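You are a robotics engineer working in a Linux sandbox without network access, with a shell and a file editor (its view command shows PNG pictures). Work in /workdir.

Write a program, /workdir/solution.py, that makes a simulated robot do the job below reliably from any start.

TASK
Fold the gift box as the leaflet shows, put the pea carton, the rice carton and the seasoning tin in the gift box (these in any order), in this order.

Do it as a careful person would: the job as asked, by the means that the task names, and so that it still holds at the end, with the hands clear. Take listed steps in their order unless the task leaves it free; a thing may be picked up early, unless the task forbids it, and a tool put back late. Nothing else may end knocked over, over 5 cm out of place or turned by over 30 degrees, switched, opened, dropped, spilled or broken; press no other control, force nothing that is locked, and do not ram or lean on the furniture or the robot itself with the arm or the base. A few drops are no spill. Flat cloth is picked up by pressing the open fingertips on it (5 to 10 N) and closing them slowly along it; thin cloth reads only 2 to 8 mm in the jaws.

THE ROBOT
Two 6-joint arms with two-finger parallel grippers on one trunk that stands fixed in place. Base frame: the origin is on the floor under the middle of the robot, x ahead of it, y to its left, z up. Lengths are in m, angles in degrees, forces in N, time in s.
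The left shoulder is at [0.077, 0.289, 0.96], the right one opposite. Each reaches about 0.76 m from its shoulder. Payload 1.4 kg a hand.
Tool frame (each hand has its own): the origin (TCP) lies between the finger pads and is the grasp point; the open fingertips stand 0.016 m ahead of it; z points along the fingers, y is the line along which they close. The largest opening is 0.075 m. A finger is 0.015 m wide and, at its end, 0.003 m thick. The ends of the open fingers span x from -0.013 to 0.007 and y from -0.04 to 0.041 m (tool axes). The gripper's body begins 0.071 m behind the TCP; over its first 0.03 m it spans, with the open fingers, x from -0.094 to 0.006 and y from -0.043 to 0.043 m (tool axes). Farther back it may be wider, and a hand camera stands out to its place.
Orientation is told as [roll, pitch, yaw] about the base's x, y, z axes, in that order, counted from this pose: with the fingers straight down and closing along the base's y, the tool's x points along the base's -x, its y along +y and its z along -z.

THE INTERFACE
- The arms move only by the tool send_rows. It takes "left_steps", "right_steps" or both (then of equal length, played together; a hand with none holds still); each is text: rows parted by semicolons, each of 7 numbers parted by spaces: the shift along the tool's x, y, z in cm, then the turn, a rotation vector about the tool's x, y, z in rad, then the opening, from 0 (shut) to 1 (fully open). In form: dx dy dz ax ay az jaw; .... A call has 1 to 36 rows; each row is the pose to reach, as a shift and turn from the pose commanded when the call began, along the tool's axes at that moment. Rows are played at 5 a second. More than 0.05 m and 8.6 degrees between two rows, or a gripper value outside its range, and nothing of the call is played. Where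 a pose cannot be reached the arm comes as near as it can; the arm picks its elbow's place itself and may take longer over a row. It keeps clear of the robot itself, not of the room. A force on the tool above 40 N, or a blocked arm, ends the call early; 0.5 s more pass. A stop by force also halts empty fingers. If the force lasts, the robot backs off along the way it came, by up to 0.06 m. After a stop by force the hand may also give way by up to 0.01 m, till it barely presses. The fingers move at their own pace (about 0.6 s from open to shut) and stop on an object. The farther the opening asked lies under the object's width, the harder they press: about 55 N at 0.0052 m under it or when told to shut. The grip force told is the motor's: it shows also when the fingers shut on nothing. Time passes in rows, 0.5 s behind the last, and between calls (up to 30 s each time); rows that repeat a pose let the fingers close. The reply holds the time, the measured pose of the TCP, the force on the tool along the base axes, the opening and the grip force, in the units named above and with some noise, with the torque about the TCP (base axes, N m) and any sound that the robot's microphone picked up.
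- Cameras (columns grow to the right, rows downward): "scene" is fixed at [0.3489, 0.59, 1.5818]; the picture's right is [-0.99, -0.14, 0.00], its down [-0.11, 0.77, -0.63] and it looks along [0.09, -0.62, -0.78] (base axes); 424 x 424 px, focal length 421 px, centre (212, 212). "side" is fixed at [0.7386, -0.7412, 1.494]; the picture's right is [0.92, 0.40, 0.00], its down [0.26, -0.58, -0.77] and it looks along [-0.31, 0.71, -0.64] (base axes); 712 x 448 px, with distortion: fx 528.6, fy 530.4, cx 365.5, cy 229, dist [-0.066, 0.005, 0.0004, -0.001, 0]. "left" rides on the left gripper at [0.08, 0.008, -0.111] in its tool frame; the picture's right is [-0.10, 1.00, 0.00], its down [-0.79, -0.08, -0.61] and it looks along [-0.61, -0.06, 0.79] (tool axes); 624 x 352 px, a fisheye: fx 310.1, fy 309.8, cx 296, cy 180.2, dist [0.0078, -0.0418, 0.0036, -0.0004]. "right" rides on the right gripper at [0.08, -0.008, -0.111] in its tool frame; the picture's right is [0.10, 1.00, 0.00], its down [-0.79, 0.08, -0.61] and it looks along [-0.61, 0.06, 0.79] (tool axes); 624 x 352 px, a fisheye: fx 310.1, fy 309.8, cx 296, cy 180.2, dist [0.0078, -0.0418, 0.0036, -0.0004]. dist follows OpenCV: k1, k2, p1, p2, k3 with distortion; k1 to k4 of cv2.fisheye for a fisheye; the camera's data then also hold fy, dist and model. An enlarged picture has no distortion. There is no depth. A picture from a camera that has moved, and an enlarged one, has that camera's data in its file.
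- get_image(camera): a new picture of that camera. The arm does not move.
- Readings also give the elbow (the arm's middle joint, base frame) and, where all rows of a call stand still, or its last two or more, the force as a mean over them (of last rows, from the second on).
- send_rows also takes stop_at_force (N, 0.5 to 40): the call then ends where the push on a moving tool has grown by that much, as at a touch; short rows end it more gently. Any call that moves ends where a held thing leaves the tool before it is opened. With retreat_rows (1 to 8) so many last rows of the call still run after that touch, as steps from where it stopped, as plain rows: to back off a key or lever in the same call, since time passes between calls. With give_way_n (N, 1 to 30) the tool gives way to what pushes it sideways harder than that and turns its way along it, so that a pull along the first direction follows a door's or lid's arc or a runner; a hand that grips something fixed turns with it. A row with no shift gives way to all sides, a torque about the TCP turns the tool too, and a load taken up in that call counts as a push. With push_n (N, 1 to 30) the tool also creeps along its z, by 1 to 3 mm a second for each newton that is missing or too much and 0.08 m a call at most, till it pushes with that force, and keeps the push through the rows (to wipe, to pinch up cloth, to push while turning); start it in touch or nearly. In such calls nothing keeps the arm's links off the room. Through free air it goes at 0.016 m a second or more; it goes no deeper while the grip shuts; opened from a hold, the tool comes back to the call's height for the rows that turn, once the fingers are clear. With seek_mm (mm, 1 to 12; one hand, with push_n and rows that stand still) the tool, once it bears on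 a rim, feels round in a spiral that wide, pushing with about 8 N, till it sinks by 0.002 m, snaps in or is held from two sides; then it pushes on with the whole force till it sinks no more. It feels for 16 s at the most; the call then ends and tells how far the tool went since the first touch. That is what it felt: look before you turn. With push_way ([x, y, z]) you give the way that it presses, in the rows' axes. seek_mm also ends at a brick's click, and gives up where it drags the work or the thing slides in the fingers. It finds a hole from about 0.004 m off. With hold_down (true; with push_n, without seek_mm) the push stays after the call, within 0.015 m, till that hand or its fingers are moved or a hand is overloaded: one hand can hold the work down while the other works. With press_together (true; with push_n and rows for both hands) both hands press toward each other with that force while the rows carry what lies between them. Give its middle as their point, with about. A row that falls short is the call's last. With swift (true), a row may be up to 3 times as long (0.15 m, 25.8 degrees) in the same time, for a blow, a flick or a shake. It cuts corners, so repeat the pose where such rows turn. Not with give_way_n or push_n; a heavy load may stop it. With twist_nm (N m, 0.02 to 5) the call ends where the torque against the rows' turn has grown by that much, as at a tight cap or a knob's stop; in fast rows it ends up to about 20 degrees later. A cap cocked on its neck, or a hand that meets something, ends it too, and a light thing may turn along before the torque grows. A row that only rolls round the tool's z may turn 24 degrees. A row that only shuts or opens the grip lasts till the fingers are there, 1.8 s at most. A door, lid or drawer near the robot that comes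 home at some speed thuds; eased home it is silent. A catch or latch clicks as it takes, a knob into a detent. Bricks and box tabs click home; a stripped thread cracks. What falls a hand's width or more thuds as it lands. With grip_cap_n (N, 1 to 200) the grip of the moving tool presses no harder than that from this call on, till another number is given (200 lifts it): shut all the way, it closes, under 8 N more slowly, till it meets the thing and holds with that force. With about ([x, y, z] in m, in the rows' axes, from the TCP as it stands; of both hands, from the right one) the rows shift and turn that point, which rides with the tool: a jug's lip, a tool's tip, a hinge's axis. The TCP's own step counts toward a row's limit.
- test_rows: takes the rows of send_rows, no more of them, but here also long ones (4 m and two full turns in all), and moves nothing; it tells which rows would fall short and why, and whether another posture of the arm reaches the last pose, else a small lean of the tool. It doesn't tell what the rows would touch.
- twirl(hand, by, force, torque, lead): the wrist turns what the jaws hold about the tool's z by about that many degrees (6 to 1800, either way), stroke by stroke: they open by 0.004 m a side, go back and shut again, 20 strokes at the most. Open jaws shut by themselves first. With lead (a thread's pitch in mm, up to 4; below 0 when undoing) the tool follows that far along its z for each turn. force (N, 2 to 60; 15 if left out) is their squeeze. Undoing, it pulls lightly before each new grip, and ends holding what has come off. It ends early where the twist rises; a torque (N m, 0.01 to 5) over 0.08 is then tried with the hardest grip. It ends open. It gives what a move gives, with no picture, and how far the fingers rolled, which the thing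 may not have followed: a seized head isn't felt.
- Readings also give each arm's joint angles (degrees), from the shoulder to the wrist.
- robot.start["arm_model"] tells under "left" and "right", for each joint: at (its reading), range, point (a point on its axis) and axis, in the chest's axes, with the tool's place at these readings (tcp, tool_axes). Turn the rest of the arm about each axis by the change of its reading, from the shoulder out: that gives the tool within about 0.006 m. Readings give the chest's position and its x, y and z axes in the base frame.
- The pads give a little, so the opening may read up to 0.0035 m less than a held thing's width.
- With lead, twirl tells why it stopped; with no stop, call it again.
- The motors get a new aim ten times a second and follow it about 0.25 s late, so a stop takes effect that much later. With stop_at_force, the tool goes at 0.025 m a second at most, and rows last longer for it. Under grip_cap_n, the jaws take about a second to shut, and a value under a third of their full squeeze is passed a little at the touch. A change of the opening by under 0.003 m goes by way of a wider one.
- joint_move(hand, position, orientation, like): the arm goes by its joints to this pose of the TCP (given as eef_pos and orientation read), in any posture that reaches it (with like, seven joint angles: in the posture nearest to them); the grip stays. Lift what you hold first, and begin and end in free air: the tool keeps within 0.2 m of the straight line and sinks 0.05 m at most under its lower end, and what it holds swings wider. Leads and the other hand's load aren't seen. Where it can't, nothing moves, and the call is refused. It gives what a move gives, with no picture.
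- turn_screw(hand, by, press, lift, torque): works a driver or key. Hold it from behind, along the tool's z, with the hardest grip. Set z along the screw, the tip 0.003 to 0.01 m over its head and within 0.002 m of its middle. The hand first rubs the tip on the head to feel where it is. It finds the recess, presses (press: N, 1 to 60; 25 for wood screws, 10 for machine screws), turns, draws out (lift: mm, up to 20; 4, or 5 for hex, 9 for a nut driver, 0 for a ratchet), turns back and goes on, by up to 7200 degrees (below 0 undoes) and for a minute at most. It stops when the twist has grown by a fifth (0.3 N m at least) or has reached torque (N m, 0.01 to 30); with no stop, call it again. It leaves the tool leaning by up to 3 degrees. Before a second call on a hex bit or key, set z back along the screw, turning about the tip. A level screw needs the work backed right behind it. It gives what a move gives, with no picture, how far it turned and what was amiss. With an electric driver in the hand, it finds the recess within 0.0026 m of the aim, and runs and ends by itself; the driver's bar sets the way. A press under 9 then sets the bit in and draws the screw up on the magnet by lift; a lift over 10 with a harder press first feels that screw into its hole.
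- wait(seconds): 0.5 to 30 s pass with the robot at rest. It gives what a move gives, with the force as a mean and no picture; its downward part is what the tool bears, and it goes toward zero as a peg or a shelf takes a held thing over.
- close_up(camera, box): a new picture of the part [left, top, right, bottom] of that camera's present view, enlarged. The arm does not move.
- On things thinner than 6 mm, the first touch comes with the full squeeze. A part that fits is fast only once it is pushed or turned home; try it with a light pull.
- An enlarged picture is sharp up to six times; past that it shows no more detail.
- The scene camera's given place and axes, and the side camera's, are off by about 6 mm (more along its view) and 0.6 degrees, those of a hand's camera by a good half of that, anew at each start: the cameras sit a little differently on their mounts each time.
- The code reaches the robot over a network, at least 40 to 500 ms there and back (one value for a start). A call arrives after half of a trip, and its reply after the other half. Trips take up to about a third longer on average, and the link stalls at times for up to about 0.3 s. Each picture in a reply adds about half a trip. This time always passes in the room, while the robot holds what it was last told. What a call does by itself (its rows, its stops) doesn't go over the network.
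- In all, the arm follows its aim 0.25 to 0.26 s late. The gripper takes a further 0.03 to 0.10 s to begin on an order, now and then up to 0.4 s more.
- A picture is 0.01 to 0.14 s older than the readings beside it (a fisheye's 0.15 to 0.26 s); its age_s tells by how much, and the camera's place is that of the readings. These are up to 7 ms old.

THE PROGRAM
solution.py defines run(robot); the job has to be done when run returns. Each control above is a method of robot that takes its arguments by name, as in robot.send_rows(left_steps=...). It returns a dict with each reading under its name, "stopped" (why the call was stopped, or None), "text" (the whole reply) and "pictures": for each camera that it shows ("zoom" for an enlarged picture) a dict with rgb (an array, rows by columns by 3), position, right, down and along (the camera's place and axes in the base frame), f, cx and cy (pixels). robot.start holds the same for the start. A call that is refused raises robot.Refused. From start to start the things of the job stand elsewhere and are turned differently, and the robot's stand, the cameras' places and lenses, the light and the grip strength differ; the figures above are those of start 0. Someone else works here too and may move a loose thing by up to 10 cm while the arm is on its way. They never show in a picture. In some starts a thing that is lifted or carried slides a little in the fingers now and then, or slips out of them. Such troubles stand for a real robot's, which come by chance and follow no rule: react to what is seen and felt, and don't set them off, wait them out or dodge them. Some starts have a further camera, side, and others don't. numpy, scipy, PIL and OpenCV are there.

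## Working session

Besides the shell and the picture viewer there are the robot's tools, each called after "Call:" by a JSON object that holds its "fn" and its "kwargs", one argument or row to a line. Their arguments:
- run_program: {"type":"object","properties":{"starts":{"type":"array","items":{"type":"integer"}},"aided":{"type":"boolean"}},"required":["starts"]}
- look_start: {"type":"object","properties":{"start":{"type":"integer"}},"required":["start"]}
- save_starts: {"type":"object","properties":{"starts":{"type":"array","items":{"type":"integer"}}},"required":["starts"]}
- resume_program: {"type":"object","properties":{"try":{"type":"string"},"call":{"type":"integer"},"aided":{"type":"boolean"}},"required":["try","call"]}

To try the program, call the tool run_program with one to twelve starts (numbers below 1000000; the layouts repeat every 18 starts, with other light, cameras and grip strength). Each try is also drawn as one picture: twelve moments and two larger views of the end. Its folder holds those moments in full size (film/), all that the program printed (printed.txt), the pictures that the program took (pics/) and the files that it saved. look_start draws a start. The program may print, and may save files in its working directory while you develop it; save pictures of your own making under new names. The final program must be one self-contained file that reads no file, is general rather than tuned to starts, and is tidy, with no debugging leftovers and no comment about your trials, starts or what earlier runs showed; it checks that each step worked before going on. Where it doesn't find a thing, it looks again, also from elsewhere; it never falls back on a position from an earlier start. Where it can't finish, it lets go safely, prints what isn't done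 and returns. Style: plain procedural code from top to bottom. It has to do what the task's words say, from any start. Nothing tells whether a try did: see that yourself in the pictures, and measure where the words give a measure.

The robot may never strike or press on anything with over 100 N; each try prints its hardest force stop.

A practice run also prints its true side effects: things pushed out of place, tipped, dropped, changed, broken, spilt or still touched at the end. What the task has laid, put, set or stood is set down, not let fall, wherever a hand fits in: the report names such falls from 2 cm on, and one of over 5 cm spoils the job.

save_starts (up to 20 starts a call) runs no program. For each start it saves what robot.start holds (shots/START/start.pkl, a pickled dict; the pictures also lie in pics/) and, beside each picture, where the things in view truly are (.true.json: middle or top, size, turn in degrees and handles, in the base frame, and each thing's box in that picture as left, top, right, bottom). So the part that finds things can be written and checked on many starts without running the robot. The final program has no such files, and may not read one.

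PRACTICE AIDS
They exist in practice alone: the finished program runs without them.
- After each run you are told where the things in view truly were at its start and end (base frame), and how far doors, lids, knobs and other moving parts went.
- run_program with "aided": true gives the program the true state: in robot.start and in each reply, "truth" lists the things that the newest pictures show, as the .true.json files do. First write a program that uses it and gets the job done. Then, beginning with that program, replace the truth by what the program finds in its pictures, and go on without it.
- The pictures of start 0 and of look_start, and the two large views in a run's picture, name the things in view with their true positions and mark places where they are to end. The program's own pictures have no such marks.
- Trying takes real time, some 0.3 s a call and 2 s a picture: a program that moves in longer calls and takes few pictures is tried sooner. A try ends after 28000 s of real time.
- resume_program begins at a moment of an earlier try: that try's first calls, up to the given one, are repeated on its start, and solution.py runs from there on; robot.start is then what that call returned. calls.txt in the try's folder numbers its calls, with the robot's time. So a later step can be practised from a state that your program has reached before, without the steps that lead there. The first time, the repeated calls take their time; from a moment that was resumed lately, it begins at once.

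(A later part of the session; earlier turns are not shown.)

View /workdir/runs/071_start83/film.png

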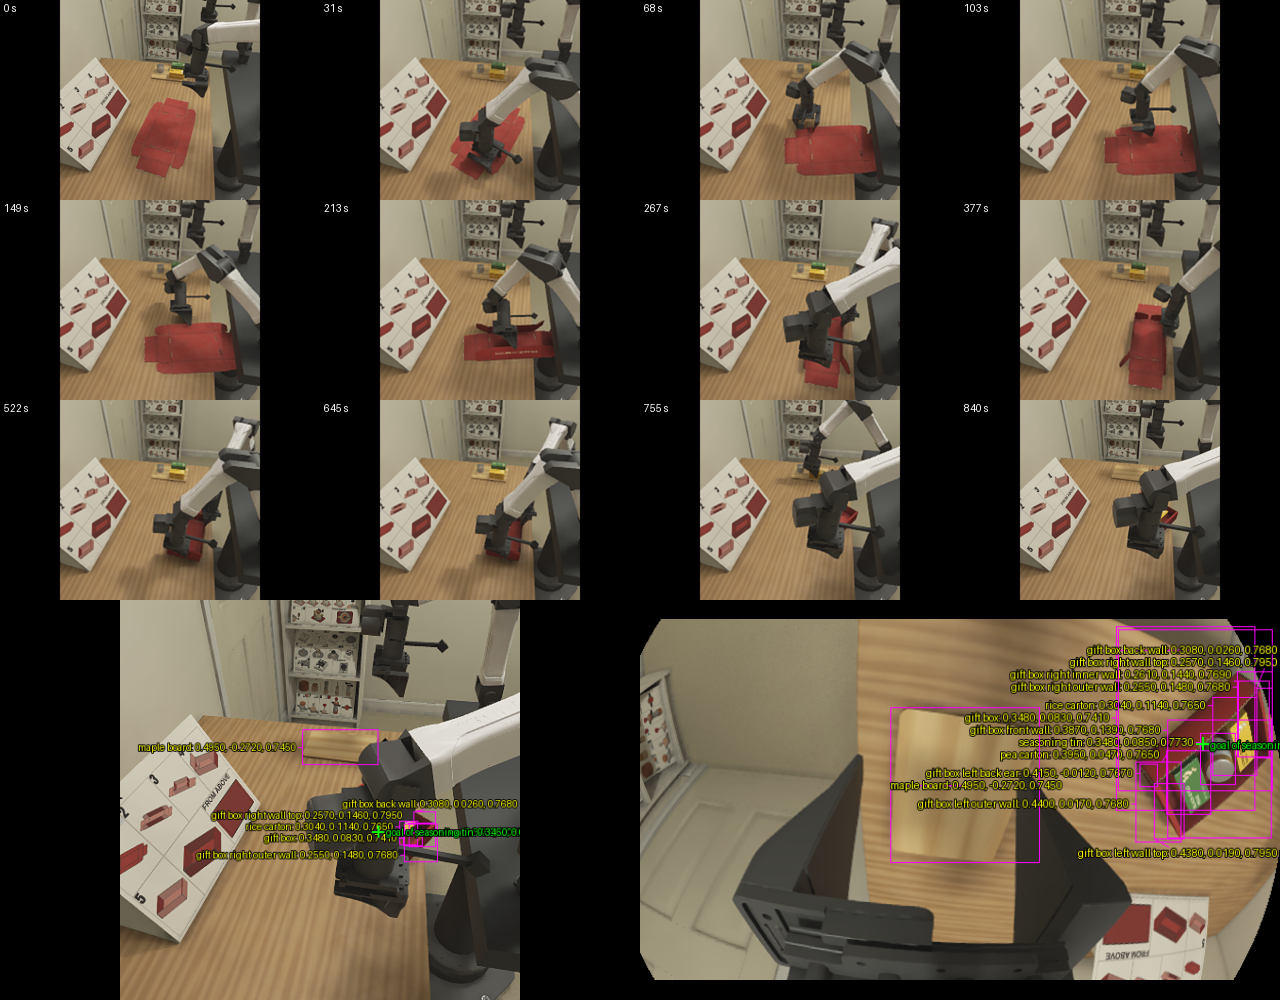

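```bash
cd /workdir && python3 -c "
import cv2,glob,numpy as np
fs=sorted(glob.glob('runs/071_start83/pics/*_right.png'))[-4:]
ims=[cv2.imread(f) for f in fs]
print(fs)
m=np.vstack([np.hstack(ims[:2]),np.hstack(ims[2:])])
cv2.imwrite('/tmp/m83.png',m)
t=[]
for s in range(83,91):
    f=sorted(glob.glob(f'runs/071_start{s}/pics/*_right.png'))[-1]
    im=cv2.imread(f)[0:300,100:500].copy()
    cv2.putText(im,str(s),(5,25),0,0.8,(0,255,255),2)
    t.append(im)
cv2.imwrite('/tmp/m71.png',np.vstack([np.hstack(t[:4]),np.hstack(t[4:])]))
"; tail -45 runs/071_start83/calls.txt | cut -c1-260; cat src/f_goods.py
```

```text
['runs/071_start83/pics/505_right.png', 'runs/071_start83/pics/514_right.png', 'runs/071_start83/pics/525_right.png', 'runs/071_start83/pics/527_right.png']
431 775.6 s wait
432 776.0 s get_image
433 779.1 s joint_move
434 780.6 s wait
435 781.0 s get_image
436 782.8 s send_rows
437 783.9 s send_rows
438 785.5 s send_rows
439 787.5 s send_rows
440 789.1 s send_rows
441 790.9 s joint_move
442 792.4 s wait
443 792.8 s get_image
444 795.0 s send_rows
445 796.1 s send_rows
446 797.4 s send_rows
447 799.5 s send_rows
448 801.4 s send_rows
449 803.1 s send_rows
450 804.3 s joint_move
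451 805.8 s wait
452 806.1 s get_image
453 808.2 s send_rows
454 809.2 s send_rows
455 810.6 s send_rows
456 812.7 s send_rows
457 814.4 s send_rows
458 816.1 s send_rows
459 817.4 s joint_move
460 818.8 s wait
461 819.2 s get_image
462 821.3 s send_rows
463 822.4 s send_rows
464 823.7 s send_rows
465 825.8 s send_rows
466 827.0 s send_rows
467 828.3 s send_rows
468 830.0 s send_rows
469 831.4 s send_rows
470 833.0 s joint_move
471 834.5 s wait
472 834.9 s get_image
473 836.9 s wait
474 837.3 s get_image
475 839.7 s joint_move


# ---------------------------------------------------------------- the goods and how they look

PEAS, RICE, TIN = GOODS = ('pea carton', 'rice carton', 'seasoning tin')
TALL = 44
WIDTH = {PEAS: 44, RICE: 44, TIN: 50}
LOOKOUTS = [(330, -190, 240, 0), (480, -210, 220, 0), (330, -330, 220, 0), (470, -330, 200, 0), (330, -60, 220, 20),
            (420, -300, 200, 70), (340, 60, 170, 100)]      # x, y, height and yaw of the right hand
TINTS = {PEAS: (-0.45, -0.1), RICE: (0, -0.48), TIN: (-0.15, 0.27), 'card': (0.56, 0.23), 'wood': (0, 0)}


def corners(name):
    """The corners of a thing, from its middle; a carton's length lies along X."""
    ring = [(25 * cos(a), 25 * sin(a)) for a in range(0, 360, 15)] if name == TIN else rectangle(-47.5, 47.5, -22, 22)
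    return np.array([(x, y, side * TALL / 2) for x, y in ring for side in SIDES])


def sort_pixels(hand):
    """A new picture, placed where the hand truly is, with a mask for each colour and one for what is hidden."""
    picture = photograph(hand)
    picture['pose'] = actual(hand) @ inv(measured(hand)) @ picture['pose']
    hidden = grow(own_fingers(picture, hand, actual(hand)) | (picture['smooth'].max(-1) < 16), 5)
    tints = tint(picture['smooth']) - WOOD
    nearest = np.argmin([np.linalg.norm(tints - colour, axis=-1) for colour in TINTS.values()], 0)
    return dict(picture, hidden=hidden, **{name: (nearest == k) & ~hidden for k, name in enumerate(TINTS)})


def blobs(mask):
    """The larger patches of a mask, each filled out to its convex hull; the largest first."""
    clean = solid(mask)
    _, labels, stats, _ = cv2.connectedComponentsWithStats(grow(clean, 2).astype(np.uint8))
    return [cv2.fillConvexPoly(np.zeros_like(clean), cv2.convexHull(cv2.findNonZero(clean * (labels == k))), 1).view(bool)
            for k in 1 + np.argsort(-stats[1:, cv2.CC_STAT_AREA])[:6] if stats[k, cv2.CC_STAT_AREA] > 250]


def fit_good(picture, points, blob, unknown, to_show):
    """The pose in which a body with these corners best matches a patch, and how well (1 at best).

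    The match drops where less than the share to_show of the body is seen."""
    level = S.table + 7 + TALL / 2
    x, y = np.meshgrid(np.arange(S.table_edge + 15, 800, 6), np.arange(-550, 450, 6))
    uv = pixels(picture, apply(inv(picture['pose']), np.dstack([x, y, 0 * x + level])))
    miss = np.linalg.norm(uv - np.mean(np.nonzero(blob), 1)[::-1], axis=-1)
    if miss.min() > 8:
        return None, 0
    gain = np.where(blob, 1, np.where(unknown, 0, -1)).astype(np.int8)
    place = lambda v: frame(spin('z', v[3]), v[:3])
    score = lambda v: gain[shadow(picture, apply(place(v), points))].sum() / blob.sum() - 0.01 * ((v[2] - level) / 8) ** 2
    toward = vec(x.flat[miss.argmin()], y.flat[miss.argmin()], level) - picture['pose'][:3, 3]
    v = max([np.r_[picture['pose'][:3, 3] + toward, yaw] for yaw in range(0, 180, 15)], key=score)
    best, ways = score(v), np.vstack([np.eye(4)[[0, 1, 3]], np.r_[toward / np.linalg.norm(toward), 0]])
    for step in (12, 6, 3, 1.5, 0.7):
        for _ in range(6):
            better = max([v + step * side * way for way in ways for side in SIDES], key=score)
            if score(better) <= best:
                break
            v, best = better, score(better)
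    covered = shadow(picture, apply(place(v), points))
    overlap = (covered & blob).sum()
    return place(v), min(overlap / ((covered & ~unknown) | blob).sum(), overlap / (covered.sum() + 1) / to_show)


def fit_tin(picture, grey, unknown):
    """The poses that the tin may have, each with its match. Glare is greyish too, but less so than the lid."""
    pure = grey & ((tint(picture['smooth']) - WOOD) @ TINTS[TIN] > 0.75 * np.dot(TINTS[TIN], TINTS[TIN]))
    body = corners(TIN)
    lid = body[body[:, 2] > 0]
    fits = [fit_good(picture, body, blob, unknown, 1) for blob in blobs(grey)]
    if TIN in S.goods:      # where the tin is expected, less will do
        others = [fit_good(picture, part, blob, unknown, 1) for blob in blobs(pure) for part in (body, lid)]
        fits += [(T, match) for T, match in others if match and np.linalg.norm((T - S.goods[TIN])[:2, 3]) < 45]
    return [(T, match) for T, match in fits if match and pure[shadow(picture, apply(T, lid))].mean() > 0.4]


def find_goods(names):
    """Look for these things with the right hand's camera. Tells which of them it made out."""
    picture = sort_pixels('right')
    patches = {name: blobs(picture[name]) for name in (PEAS, RICE)}
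    cartons = np.any([picture['hidden']] + [found[0] for found in patches.values() if found], 0)
    unknown, seen = cartons | picture['card'], []
    for name in names:
        if name == TIN:
            fits = fit_tin(picture, picture[TIN] & ~grow(cartons, 2), unknown)
        else:
            fits = [fit_good(picture, corners(name), blob, unknown, 0.67) for blob in patches[name]]
        place, match = max(fits, key=lambda fit: fit[1], default=(None, 0))
        dbg_good(picture, name, place, match)
        if match > 0.78:
            S.goods[name] = place
            seen.append(name)
    return seen


def survey_goods(names):
    """Look from one place after another, each time beginning with a new one. Tells which things were found."""
    spread('right')
    missing = set(names)
    for _ in range(len(S.lookouts)):
        if missing:
            x, y, height, yaw = S.lookouts[0]
            S.lookouts = S.lookouts[1:] + S.lookouts[:1]
            travel('right', frame(spin('z', yaw) @ DOWN, (x, y, S.table + height)))
            missing -= set(find_goods(missing))
    return set(names) - missing


# ---------------------------------------------------------------- packing

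SLOTS = {PEAS: -58, RICE: 58, TIN: 0}           # along the box; the cartons lie across it
PADS = TIP - vec(3, 0, 6)                       # the point of the tool that comes to a thing's middle


def clear_pose(x, y, direction):
    """The pose of the box, from this y on leftward, that keeps it off the goods and their board."""
    reach = np.abs(np.vstack([apply(T, np.c_[outline, 0 * outline[:, 0]]) for T, outline in panels(S.angles)])).max(0)
    for y in range(y, 300, 5):
        T = level_frame(x, y, direction)
        spots = [apply(inv(T), good[:3, 3]) for good in S.goods.values()]
        if all(np.linalg.norm(np.maximum(np.abs(spot) - (HALF_WIDTH, reach[1], 99), 0)) > 100 for spot in spots):
            break
    return T


def slot(name):
    return S.box @ shift(0, SLOTS[name], CARD + TALL / 2)


def around(middle, closing, lean, pitch, at=PADS):
    """The command that has the right hand's jaws round a thing with this middle."""
    return command('right', middle @ frame(axes(closing, lean, pitch), UP * 0.4 * abs(lean)) @ shift(*-at))


def plan_transfer(name):
    """The most upright way to take a thing and set it down level: closing directions for both, lean and pitch."""
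    def easiest(middle, closings, lean, pitch):
        poses = [around(middle, closing, lean, pitch) for closing in closings]
        return max(zip([room('right', T, T @ shift(z=-75), shift(z=90) @ T) for T in poses], closings))

    if name == TIN:     # the fingers go down best across the box, clear of the cartons
        takes, square, skews, leans = range(0, 360, 45), 0, (0, 15, -15, 30, -30), [0]
    else:
        takes, square, skews, leans = (90, 270), 90, [0], (0, 8, -8, 16, -16, 24, -24)
    sets = {(skew, pitch): easiest(slot(name), (square + skew, square + skew + 180), 0, pitch)
            for skew in skews for pitch in (0, -10, 10, -20, 20, -30, -40)}
    for lean, skew, pitch in sorted([(lean, *way) for lean in leans for way in sets if sets[way][0] > 6],
                                    key=lambda way: np.abs(way) @ (2, 2, 1)):
        space, closing = easiest(S.goods[name], takes, lean, pitch)
        if space > 6:
            return closing, sets[skew, pitch][1], lean, pitch
    raise Trouble('the %s is out of reach' % name)


def take_good(name):
    """Grip a thing and lift it. Tells how to turn the hand over the box, where the thing sits in it, and where it was."""
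    hand = 'right'
    spread(hand)
    for _ in range(4):
        expected = S.goods[name]
        closing, set_closing, lean, pitch = plan_transfer(name)
        dbg('plan %s %s' % (name, (closing, set_closing, lean, pitch)))
        travel(hand, around(expected, closing, lean, pitch) @ shift(z=-85))
        if not find_goods([name]):
            if not survey_goods([name]):
                break
            continue
        change = inv(expected) @ S.goods[name]
        twist = 0 if name == TIN else wrap(heading(change) - 90, 180)
        middle = S.goods[name] = expected @ frame(spin('z', twist), change[:3, 3])
        if np.linalg.norm(change[:2, 3]) > 25 or abs(twist) > 15:
            continue
        T = around(middle, closing, lean, pitch)
        arrive(hand, T @ shift(z=-45), jaw=WIDTH[name] + 16 if inside(name) else OPEN)
        move(hand, S.aim[hand] @ shift(z=45), step=12)
        at = apply(inv(actual(hand)), middle[:3, 3]) * (1, 0, 1)
        dbg('astride %s' % at, hand)
        if abs(at[2] - PADS[2]) < 16 and abs(grip(hand, 45) - WIDTH[name]) < 8:
            dbg('gripped', hand)
            origin = measured(hand)
            rise(hand, 90)
            return set_closing, pitch, at, origin
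        spread(hand, min(OPEN, WIDTH[name] + 20))
        move(hand, measured(hand) @ shift(z=-85))
        spread(hand)
    raise Trouble('the %s could not be gripped' % name)


def check_hold(name):
    if abs(opening('right') - WIDTH[name]) > 8:
        raise Trouble('the %s slipped out of the fingers' % name)


def lower(name, goal, margin=14):
    """Lower the held thing to where the hand has this command. Tells whether it got there, and then lets go."""
    hand = 'right'
    arrive(hand, shift(z=70) @ goal)
    move(hand, shift(z=-50) @ S.aim[hand])
    move(hand, shift(z=-32) @ S.aim[hand], step=7, rest=1)
    down = measured(hand)[2, 3] - goal[2, 3] < margin
    dbg('down %.1f' % (measured(hand)[2, 3] - goal[2, 3]), hand)
    check_hold(name)
    relax(hand)
    if down:
        spread(hand, opening(hand) + 10)
    rise(hand, 100)
    return down


def view_box(distance=190, along=0):
    """Measure the box with the right hand pointing at its middle from above."""
    ways = [axes(closing, 0, pitch) for pitch in (0, -10, -20) for closing in (90, 270)]
    spot = lambda R: vec(0, along, 25) - distance * R[:, 2]
    R = max(ways, key=lambda R: min(8, room('right', pose('right', spot(R), R))))
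    spread('right')
    sight('right', spot(R), R)


def pack(name):
    """Set a thing in its place in the box; if that fails, set it back where it was."""
    hand = 'right'
    view_box()
    closing, pitch, at, origin = take_good(name)
    held = frame(axes(closing, 0, pitch).T, at)
    try:
        for nudge in (0, 7, -7):
            expected = S.box
            toward_camera = axes(closing)[:, 0] * (75 if name == TIN else 35)
            check_hold(name)
            travel(hand, around(slot(name) @ shift(*toward_camera + UP * 100), closing, 0, pitch, at))
            check_hold(name)
            picture = past_fingers(hand)
            picture['smooth'][grow(shadow(picture, apply(measured(hand) @ held, corners(name))), 12)] = np.nan
            seen = look(hand, picture=picture) or find_box(hand, picture=picture)
            goal = around(slot(name) @ shift(y=nudge * (name == TIN)), closing, 0, pitch, at)
            if seen and apart(expected, S.box) < 30 and lower(name, goal):
                S.goods[name] = slot(name)
                return
        raise Trouble('the %s does not go into the box' % name)
    except (Trouble, S.robot.Refused):
        check_hold(name)
        travel(hand, shift(z=90) @ origin)
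        lower(name, origin, margin=60)
        raise


def inside(name):
    """Whether a thing was last seen within the walls, give or take what the camera can tell."""
    spread_out = np.abs(apply(inv(S.box) @ S.goods[name], corners(name))).max(0)
    return spread_out[0] < HALF_WIDTH + 16 and spread_out[1] < EAR_HINGE + 12


def check_packed():
    """Which things are seen lying in the box."""
    packed = set()
    for distance, along in ((190, 0), (150, -40), (150, 40)):
        if packed != set(GOODS):
            view_box(distance, along)
            packed |= set(filter(inside, find_goods(set(GOODS) - packed)))
    return packed
```

View /tmp/m83.png

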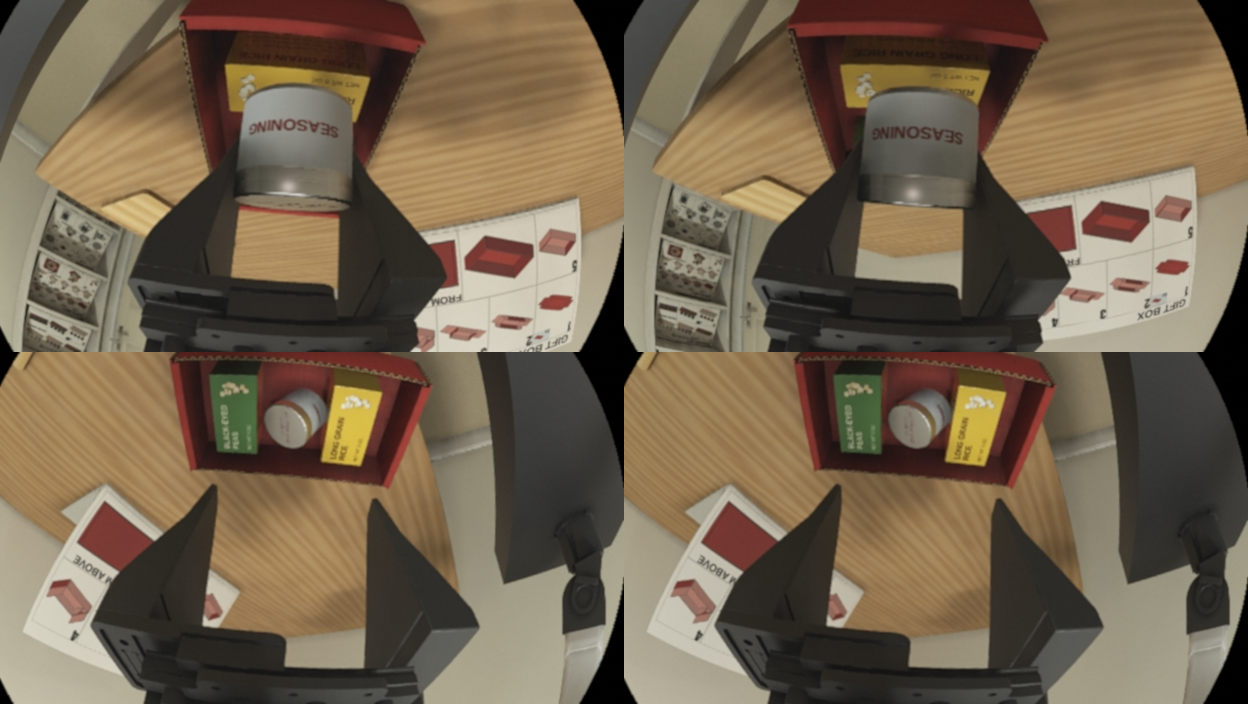

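View /tmp/m71.png

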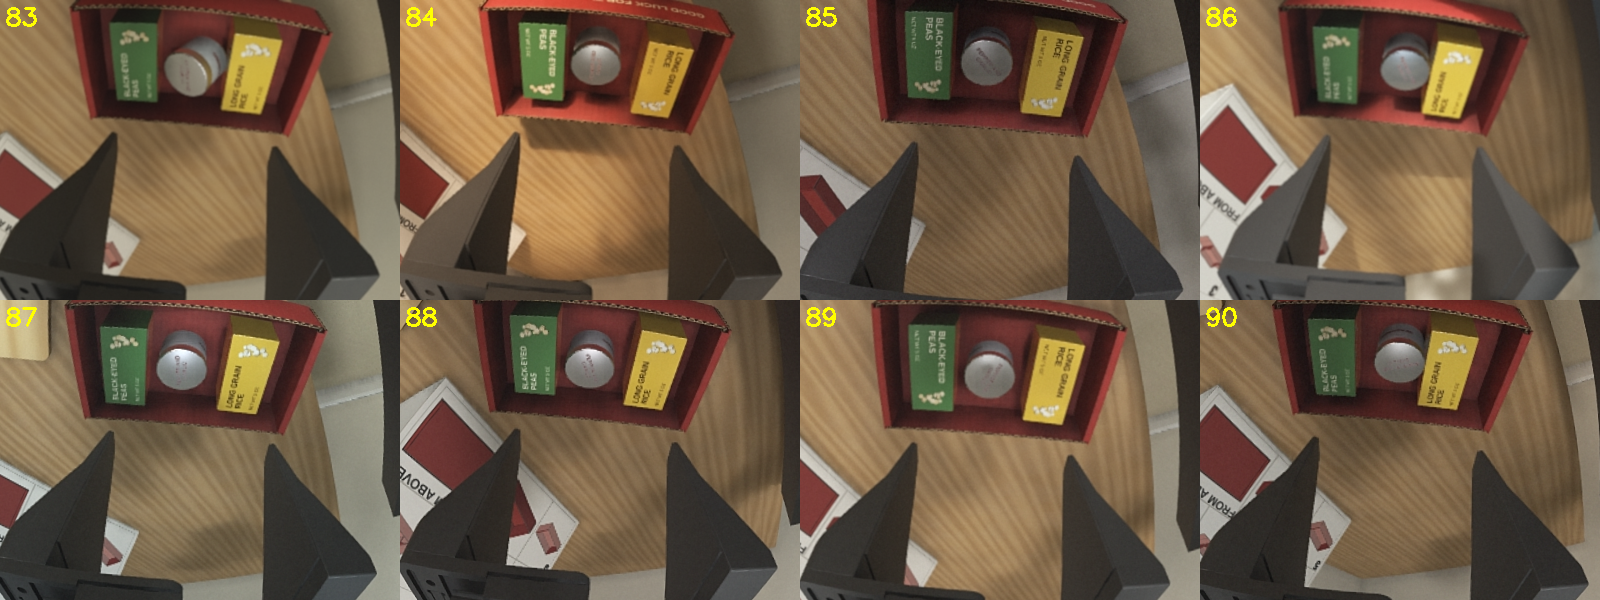

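```bash
cd /workdir && python3 -c "
import cv2,glob,numpy as np
fs=sorted(glob.glob('runs/071_start83/pics/*_right.png'))[-9:-1]
ims=[cv2.imread(f)[:, 60:560].copy() for f in fs]
for im,f in zip(ims,fs): cv2.putText(im,f[-13:-10],(5,25),0,0.8,(0,255,255),2)
ims.append(ims[0]*0)
m=np.vstack([np.hstack(ims[i:i+3]) for i in (0,3,6)])
cv2.imwrite('/tmp/m83.png',m)
"; wc src/*
```

```text
  300  1407 10569 src/a_base.py
  374  2611 18923 src/b_model.py
   65   428  3329 src/c_drag.py
  105   614  4434 src/d_walls.py
  319  1795 12891 src/e_ends.py
  259  1645 12437 src/f_goods.py
   85   284  2660 src/g_main.py
    1     3  6063 src/state.py
   23    71   689 src/x1.py
   16    35   371 src/x2.py
   19    45   442 src/x3.py
    9    16   166 src/x4.py
   16    94   788 src/x5.py
   14    64   506 src/x6.py
   26   122  1023 src/x7.py
   10    23   232 src/x8.py
   16   103   765 src/x9.py
   73   849  5792 src/z_dbg.py
 1730 10209 82080 total
```

View /tmp/m83.png

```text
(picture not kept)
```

```bash
cd /workdir && cat src/a_base.py src/g_main.py; cat mk.sh fin.py
```

```text
"""Fold the gift box as its leaflet shows, then set the two cartons and the tin in it.

Lengths are in mm, angles in degrees, poses are 4 x 4 matrices. The box frame lies on the table
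under the middle of the box's floor, with Y along the box and Z up.
"""
from contextlib import suppress
from types import SimpleNamespace

import cv2
import numpy as np
from scipy.spatial.transform import Rotation

HANDS = ('left', 'right')
OPEN = 75.0                                     # widest opening of the jaws
TIP = np.array([0.0, 0.0, 16.0])                # between the fingertips, in the tool frame
UP = np.array([0.0, 0.0, 1.0])
DOWN = np.diag([-1.0, 1.0, -1.0])               # tool axes at roll = pitch = yaw = 0
JOINTS = [0, 1, 3, 4, 5, 6]                     # the joints that move, of the seven that are read
STIFFNESS = np.array([80, 80, 80, 10, 10, 10])  # of those joints, N m / rad

S = SimpleNamespace()                           # the robot and what is known of the scene
inv = np.linalg.inv


class Trouble(Exception):
    """A step did not work, even after retries."""


# ---------------------------------------------------------------- geometry

def vec(*values):
    return np.array(values, float)


def sin(angle):
    return np.sin(np.radians(angle))


def cos(angle):
    return np.cos(np.radians(angle))


def wrap(angle, period=360):
    return (angle + period / 2) % period - period / 2


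def spin(axis, angle):
    """Rotation matrix about 'x', 'y' or 'z'."""
    i, j = {'x': (1, 2), 'y': (2, 0), 'z': (0, 1)}[axis]
    R = np.eye(3)
    R[i, i] = R[j, j] = cos(angle)
    R[j, i], R[i, j] = sin(angle), -sin(angle)
    return R


def frame(R=None, p=(0, 0, 0)):
    T = np.eye(4)
    T[:3, 3] = p
    if R is not None:
        T[:3, :3] = R
    return T


def shift(x=0, y=0, z=0):
    return frame(p=(x, y, z))


def turn(axis, angle):
    return frame(spin(axis, angle))


def apply(T, points):
    return np.asarray(points, float) @ T[:3, :3].T + T[:3, 3]


def about(R, pivot):
    return frame(R, pivot - R @ pivot)


def rotvec(R):
    return Rotation.from_matrix(R).as_rotvec(degrees=True)


def rotmat(v):
    return Rotation.from_rotvec(v, degrees=True).as_matrix()


def heading(T):
    """Direction of a level frame's Y axis, counted from the base's x."""
    return np.degrees(np.arctan2(T[1, 1], T[0, 1]))


def level_frame(x, y, direction):
    return frame(spin('z', direction - 90), (x, y, S.table))


# ---------------------------------------------------------------- arm model

def forward(hand, q):
    """Tool pose and Jacobian (mm and rad for each rad) at these joint angles."""
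    model = S.model[hand]
    T = shift(*S.chest)
    points, axes = [], []
    for joint, angle in zip(JOINTS, q):
        point, axis = 1000 * vec(*model['point'][joint]), vec(*model['axis'][joint])
        axis /= np.linalg.norm(axis)
        points.append(apply(T, point))
        axes.append(T[:3, :3] @ axis)
        T = T @ about(rotmat(axis * (angle - model['at'][joint])), point)
    T = T @ frame(rotmat(rotvec(np.array(model['tool_axes']).T)), 1000 * vec(*model['tcp']))
    return T, np.vstack([np.cross(axes, T[:3, 3] - points).T, np.transpose(axes)])


def joints_for(hand, T):
    q = vec(*S.reply[hand + '_joint angles'])[JOINTS]
    scale = vec(.001, .001, .001, 1, 1, 1)
    for _ in range(40):
        now, J = forward(hand, q)
        error = np.r_[T[:3, 3] - now[:3, 3], np.radians(rotvec(T[:3, :3] @ now[:3, :3].T))] * scale
        if np.abs(error).max() < 1e-5:
            break
        J = J * scale[:, None]
        step = np.degrees(np.linalg.solve(J.T @ J + 1e-5 * np.eye(6), J.T @ error))
        q += step * min(1, 20 / np.abs(step).max())
    return q


def room(hand, *poses):
    """The least distance of a joint from its limits in these poses; below 0 if out of reach or at the trunk."""
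    limits, least = np.array(S.model[hand]['range'])[JOINTS], 99
    for T in poses:
        q = joints_for(hand, T)
        if np.abs(forward(hand, q)[0] - T).max() > 0.05:
            return -99
        camera, wrist = apply(T, [(80, 0, -111), (-44, 0, -131)])[:, 0]
        least = min(least, *wrap(q) - limits[:, 0], *limits[:, 1] - wrap(q), camera - 180, wrist - 230)
    return least


def loaded(hand, T, force, at=TIP):
    """The command that makes the soft arm, standing at T, exert this force at a point of the tool."""
    q = joints_for(hand, T)
    torque = forward(hand, q)[1].T @ np.r_[force, np.cross(T[:3, :3] @ at, force)] / 1000
    return forward(hand, q + np.degrees(torque / STIFFNESS))[0]


# ---------------------------------------------------------------- moving

def measured(hand):
    R = Rotation.from_euler('xyz', S.reply[hand + '_orientation'], degrees=True).as_matrix()
    return frame(R @ DOWN, 1000 * vec(*S.reply[hand + '_eef_pos']))


def opening(hand):
    return 1000 * S.reply[hand + '_opening']


def take_reply(reply):
    S.reply = reply
    dbg_reply(reply)
    S.clicks += sum(line.count('click') for line in reply['text'].splitlines() if line.startswith('heard'))
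    if reply.get('stopped'):
        S.aim = {hand: measured(hand) for hand in HANDS}
    return reply.get('stopped')


def wait(seconds):
    take_reply(S.robot.wait(seconds=seconds))


def halfway(hand, T):
    q = (vec(*S.reply[hand + '_joint angles'])[JOINTS] + wrap(joints_for(hand, T))) / 2
    return frame(forward(hand, q)[0][:3, :3], (measured(hand)[:3, 3] + T[:3, 3]) / 2)


def travel(hand, goal, may_split=True):
    """Through free air, by the joints. The hand leans about its fingertips where the pose is out of reach."""
    leans = [vec(x, y, 0) for x in range(-30, 31, 10) for y in range(-30, 31, 10)]
    for lean in sorted(leans, key=np.linalg.norm):
        T = about(rotmat(lean), apply(goal, TIP)) @ goal
        if room(hand, T) > 1:
            angles = Rotation.from_matrix(T[:3, :3] @ DOWN).as_euler('xyz', degrees=True)
            try:
                reply = S.robot.joint_move(hand=hand, position=(T[:3, 3] / 1000).tolist(), orientation=angles.tolist())
            except S.robot.Refused:
                dbg('refused %s %s %s room %.0f' % (hand, T[:3, 3], angles, room(hand, T)))
                if may_split:
                    travel(hand, halfway(hand, T), False)
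                    return travel(hand, goal, False)
                continue
            if lean.any(): dbg('leaned %s %s' % (lean, T[:3, 3]))  # dbg
            S.aim[hand] = T
            return take_reply(reply)
    raise Trouble('the %s hand cannot get where it should' % hand)


def move(hand, *poses, jaw=None, step=25, rate=7, rest=0, **options):
    """Straight through these poses, in rows of at most step mm and rate degrees. Tells why it stopped.

    jaw is one opening, or one for each pose."""
    poses = poses or [S.aim[hand]]
    rows, last = [], S.aim[hand]
    for T, width in zip(poses, np.broadcast_to(S.jaw[hand] if jaw is None else jaw, len(poses))):
        way, twist = T[:3, 3] - last[:3, 3], rotvec(last[:3, :3].T @ T[:3, :3])
        count = int(max(np.linalg.norm(way) / step, np.linalg.norm(twist) / rate) - 1e-6) + 1
        rows += [(frame(last[:3, :3] @ rotmat(twist * k / count), last[:3, 3] + way * k / count), width)
                 for k in range(1, count + 1)]
        last = T
    rows += rows[-1:] * rest
    for first in range(0, len(rows), 36):
        part = rows[first:first + 36]
        steps = [(inv(S.aim[hand]) @ T, width) for T, width in part]
        text = ';'.join(' '.join('%.4f' % v for v in (*D[:3, 3] / 10, *np.radians(rotvec(D[:3, :3])), width / OPEN))
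                        for D, width in steps)
        S.aim[hand], S.jaw[hand] = part[-1]
        stopped = take_reply(S.robot.send_rows(**{hand + '_steps': text}, **options))
        if stopped:
            return stopped
    return None


def arrive(hand, T, **options):
    """Move to T in free air and take out what the soft joints lag behind."""
    stopped = move(hand, T, **options)
    if not stopped:
        now = measured(hand)
        way, twist = T[:3, 3] - now[:3, 3], rotvec(T[:3, :3] @ now[:3, :3].T)
        if 1 < np.linalg.norm(way) < 15:
            stopped = move(hand, frame(rotmat(0.7 * twist) @ T[:3, :3], T[:3, 3] + 0.8 * way))
    return stopped


def grip(hand, force=200):
    move(hand, jaw=0, grip_cap_n=force)
    return opening(hand)


def spread(hand, width=OPEN):
    if S.jaw[hand] != width:
        move(hand, jaw=width, grip_cap_n=200)


def relax(hand):
    """Take the load off a hand where it stands."""
    move(hand, measured(hand), step=10, rate=3)


def rise(hand, height):
    move(hand, shift(z=height) @ S.aim[hand])


# ---------------------------------------------------------------- poses in the box frame

def axes(closing, lean=0, pitch=0):
    """Fingers down with the tool's y heading this way from the box's X; lean lifts the +y finger."""
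    return spin('z', closing - 90) @ spin('x', lean) @ DOWN @ spin('y', pitch)


def finger(side, width):
    """The inner face of one fingertip, in the tool frame."""
    return TIP + vec(0, side * width / 2, 0)


def command(hand, T):
    """What the arm has to read when its tool truly is at T."""
    return frame(S.tilt[hand].T @ T[:3, :3], apply(T, TIP) + UP * S.height_error[hand]) @ shift(*-TIP)


def actual(hand):
    """Where the tool truly is."""
    T = measured(hand)
    return frame(S.tilt[hand] @ T[:3, :3], apply(T, TIP) - UP * S.height_error[hand]) @ shift(*-TIP)


def in_box(hand):
    return inv(S.box) @ actual(hand)


def pose(hand, point, R, at=TIP, force=None):
    """The command that puts a point of the tool at a point of the box frame, pressing with a force."""
    T = command(hand, S.box @ frame(R, point) @ shift(*-at))
    return T if force is None else loaded(hand, T, S.box[:3, :3] @ force, at)


def press(hand, at, force):
    """Press straight down with a point of the tool, from the pose in which the hand now stands."""
    return move(hand, loaded(hand, measured(hand), -UP * force, at), step=6, rate=3, rest=1)


def land(hand, point, R, force, at=TIP):
    """Set both fingertips down, the point between them here, and let the wrist settle on them."""
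    arrive(hand, pose(hand, point + UP * 10, R))
    move(hand, pose(hand, point, R), pose(hand, point, R, force=-UP * force), step=6, rate=3)
    press(hand, at, force)
    dbg('land2', hand)
    error = apply(in_box(hand), TIP)[2] - point[2]
    if not -22 < error < 12:
        raise Trouble('the %s hand did not come down where it should' % hand)
    S.height_error[hand] += error
    return in_box(hand)


# ---------------------------------------------------------------- the job

def back_off():
    """Let go and lift both hands clear."""
    S.holding = False
    for hand in HANDS:
        relax(hand)
        spread(hand, np.clip(opening(hand) + 12, 30, OPEN))
        if measured(hand)[2, 3] < S.table + 150:
            move(hand, S.aim[hand] @ shift(z=-50), shift(z=50) @ S.aim[hand] @ shift(z=-50))
    for hand in HANDS:
        with suppress(Trouble):
            park(hand)


def attempt(step, *arguments, tries=4):
    """Do a step; where it fails, back off and begin it again."""
    for tries_left in reversed(range(tries)):
        try:
            return step(*arguments)
        except (Trouble, S.robot.Refused) as trouble:
            dbg('TROUBLE %s: %s' % (step.__name__, trouble), *HANDS)
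            back_off()
            if not tries_left:
                raise


def fold_box():
    """In the leaflet's order: the long walls, the four ears, the two ends. The first wall is bent deepest."""
    attempt(survey_table)
    survey_goods(GOODS)
    park('right')
    S.bench = clear_pose(max(345, S.table_edge + 105), 235, 88)
    dbg('bench %s' % S.bench[:2, 3])
    attempt(raise_wall, 1, 156)
    attempt(raise_wall, -1, 140)
    dbg_save()
    for _ in SIDES:
        swap_ends()
        release()
        attempt(fold_ears)
        dbg_save()
    attempt(close_end)
    dbg_save()
    swap_ends()
    attempt(close_end)
    S.folded = True
    dbg_save()


def pack_box():
    """Bring the box near the goods and set them in, till all three are seen lying there."""
    S.lookouts = LOOKOUTS
    survey_goods(GOODS)
    park('right')
    attempt(carry, clear_pose(max(350, S.table_edge + 120), 70, 145))
    park('left')
    dbg_save()
    for _ in range(4):
        for name in GOODS:
            if name not in S.packed and (name in S.goods or survey_goods([name])):
                try:
                    attempt(pack, name, tries=2)
                except (Trouble, S.robot.Refused):
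                    del S.goods[name]
        S.packed = attempt(check_packed)
        dbg('packed %s' % S.packed, 'right')
        if len(S.packed) == len(GOODS):
            return
    raise Trouble('not everything could be put in the box')


def run(robot):
    begin(robot)
    try:
        fold_box()
        pack_box()
        park('right')
    except (Trouble, robot.Refused) as trouble:
        dbg('GAVE UP %s' % trouble)
        back_off()
        undone = ['the folding of the box'] * (not S.folded) + ['the ' + name for name in GOODS if name not in S.packed]
        print('Stopped: %s. Not done: %s.' % (trouble, ', '.join(undone)))
#!/bin/bash
# mk.sh part... : dev build
cd /workdir; cat src/a_base.py src/b_model.py src/c_drag.py src/d_walls.py src/e_ends.py src/f_goods.py src/g_main.py $(for f in "$@"; do echo src/$f.py; done) src/z_dbg.py > solution.py; python3 -m py_compile solution.py
import re, ast, sys
src = ''.join(open('/workdir/src/%s.py' % n).read() for n in 'a_base b_model c_drag d_walls e_ends f_goods g_main'.split())
out = [l for l in src.split('\n') if not (re.match(r'\s*dbg\w*\(', l) or l.rstrip().endswith('# dbg'))]
s = '\n'.join(out)
def swap(a, b):
    global s
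    assert s.count(a) == 1, a
    s = s.replace(a, b)
swap("    fit = SimpleNamespace(box=T", "    return SimpleNamespace(box=T")
swap("misfit=misfit(picture, T, panels(now)))\n    return fit\n", "misfit=misfit(picture, T, panels(now)))\n")
swap("        except (Trouble, S.robot.Refused) as trouble:\n            back_off()", "        except (Trouble, S.robot.Refused):\n            back_off()")
assert 'dbg' not in s and 'truth' not in s
ast.parse(s)
open(sys.argv[1] if len(sys.argv) > 1 else '/workdir/solution.py', 'w').write(s)
print(len(s.split('\n')), 'lines; longest', max(map(len, s.split('\n'))))
```

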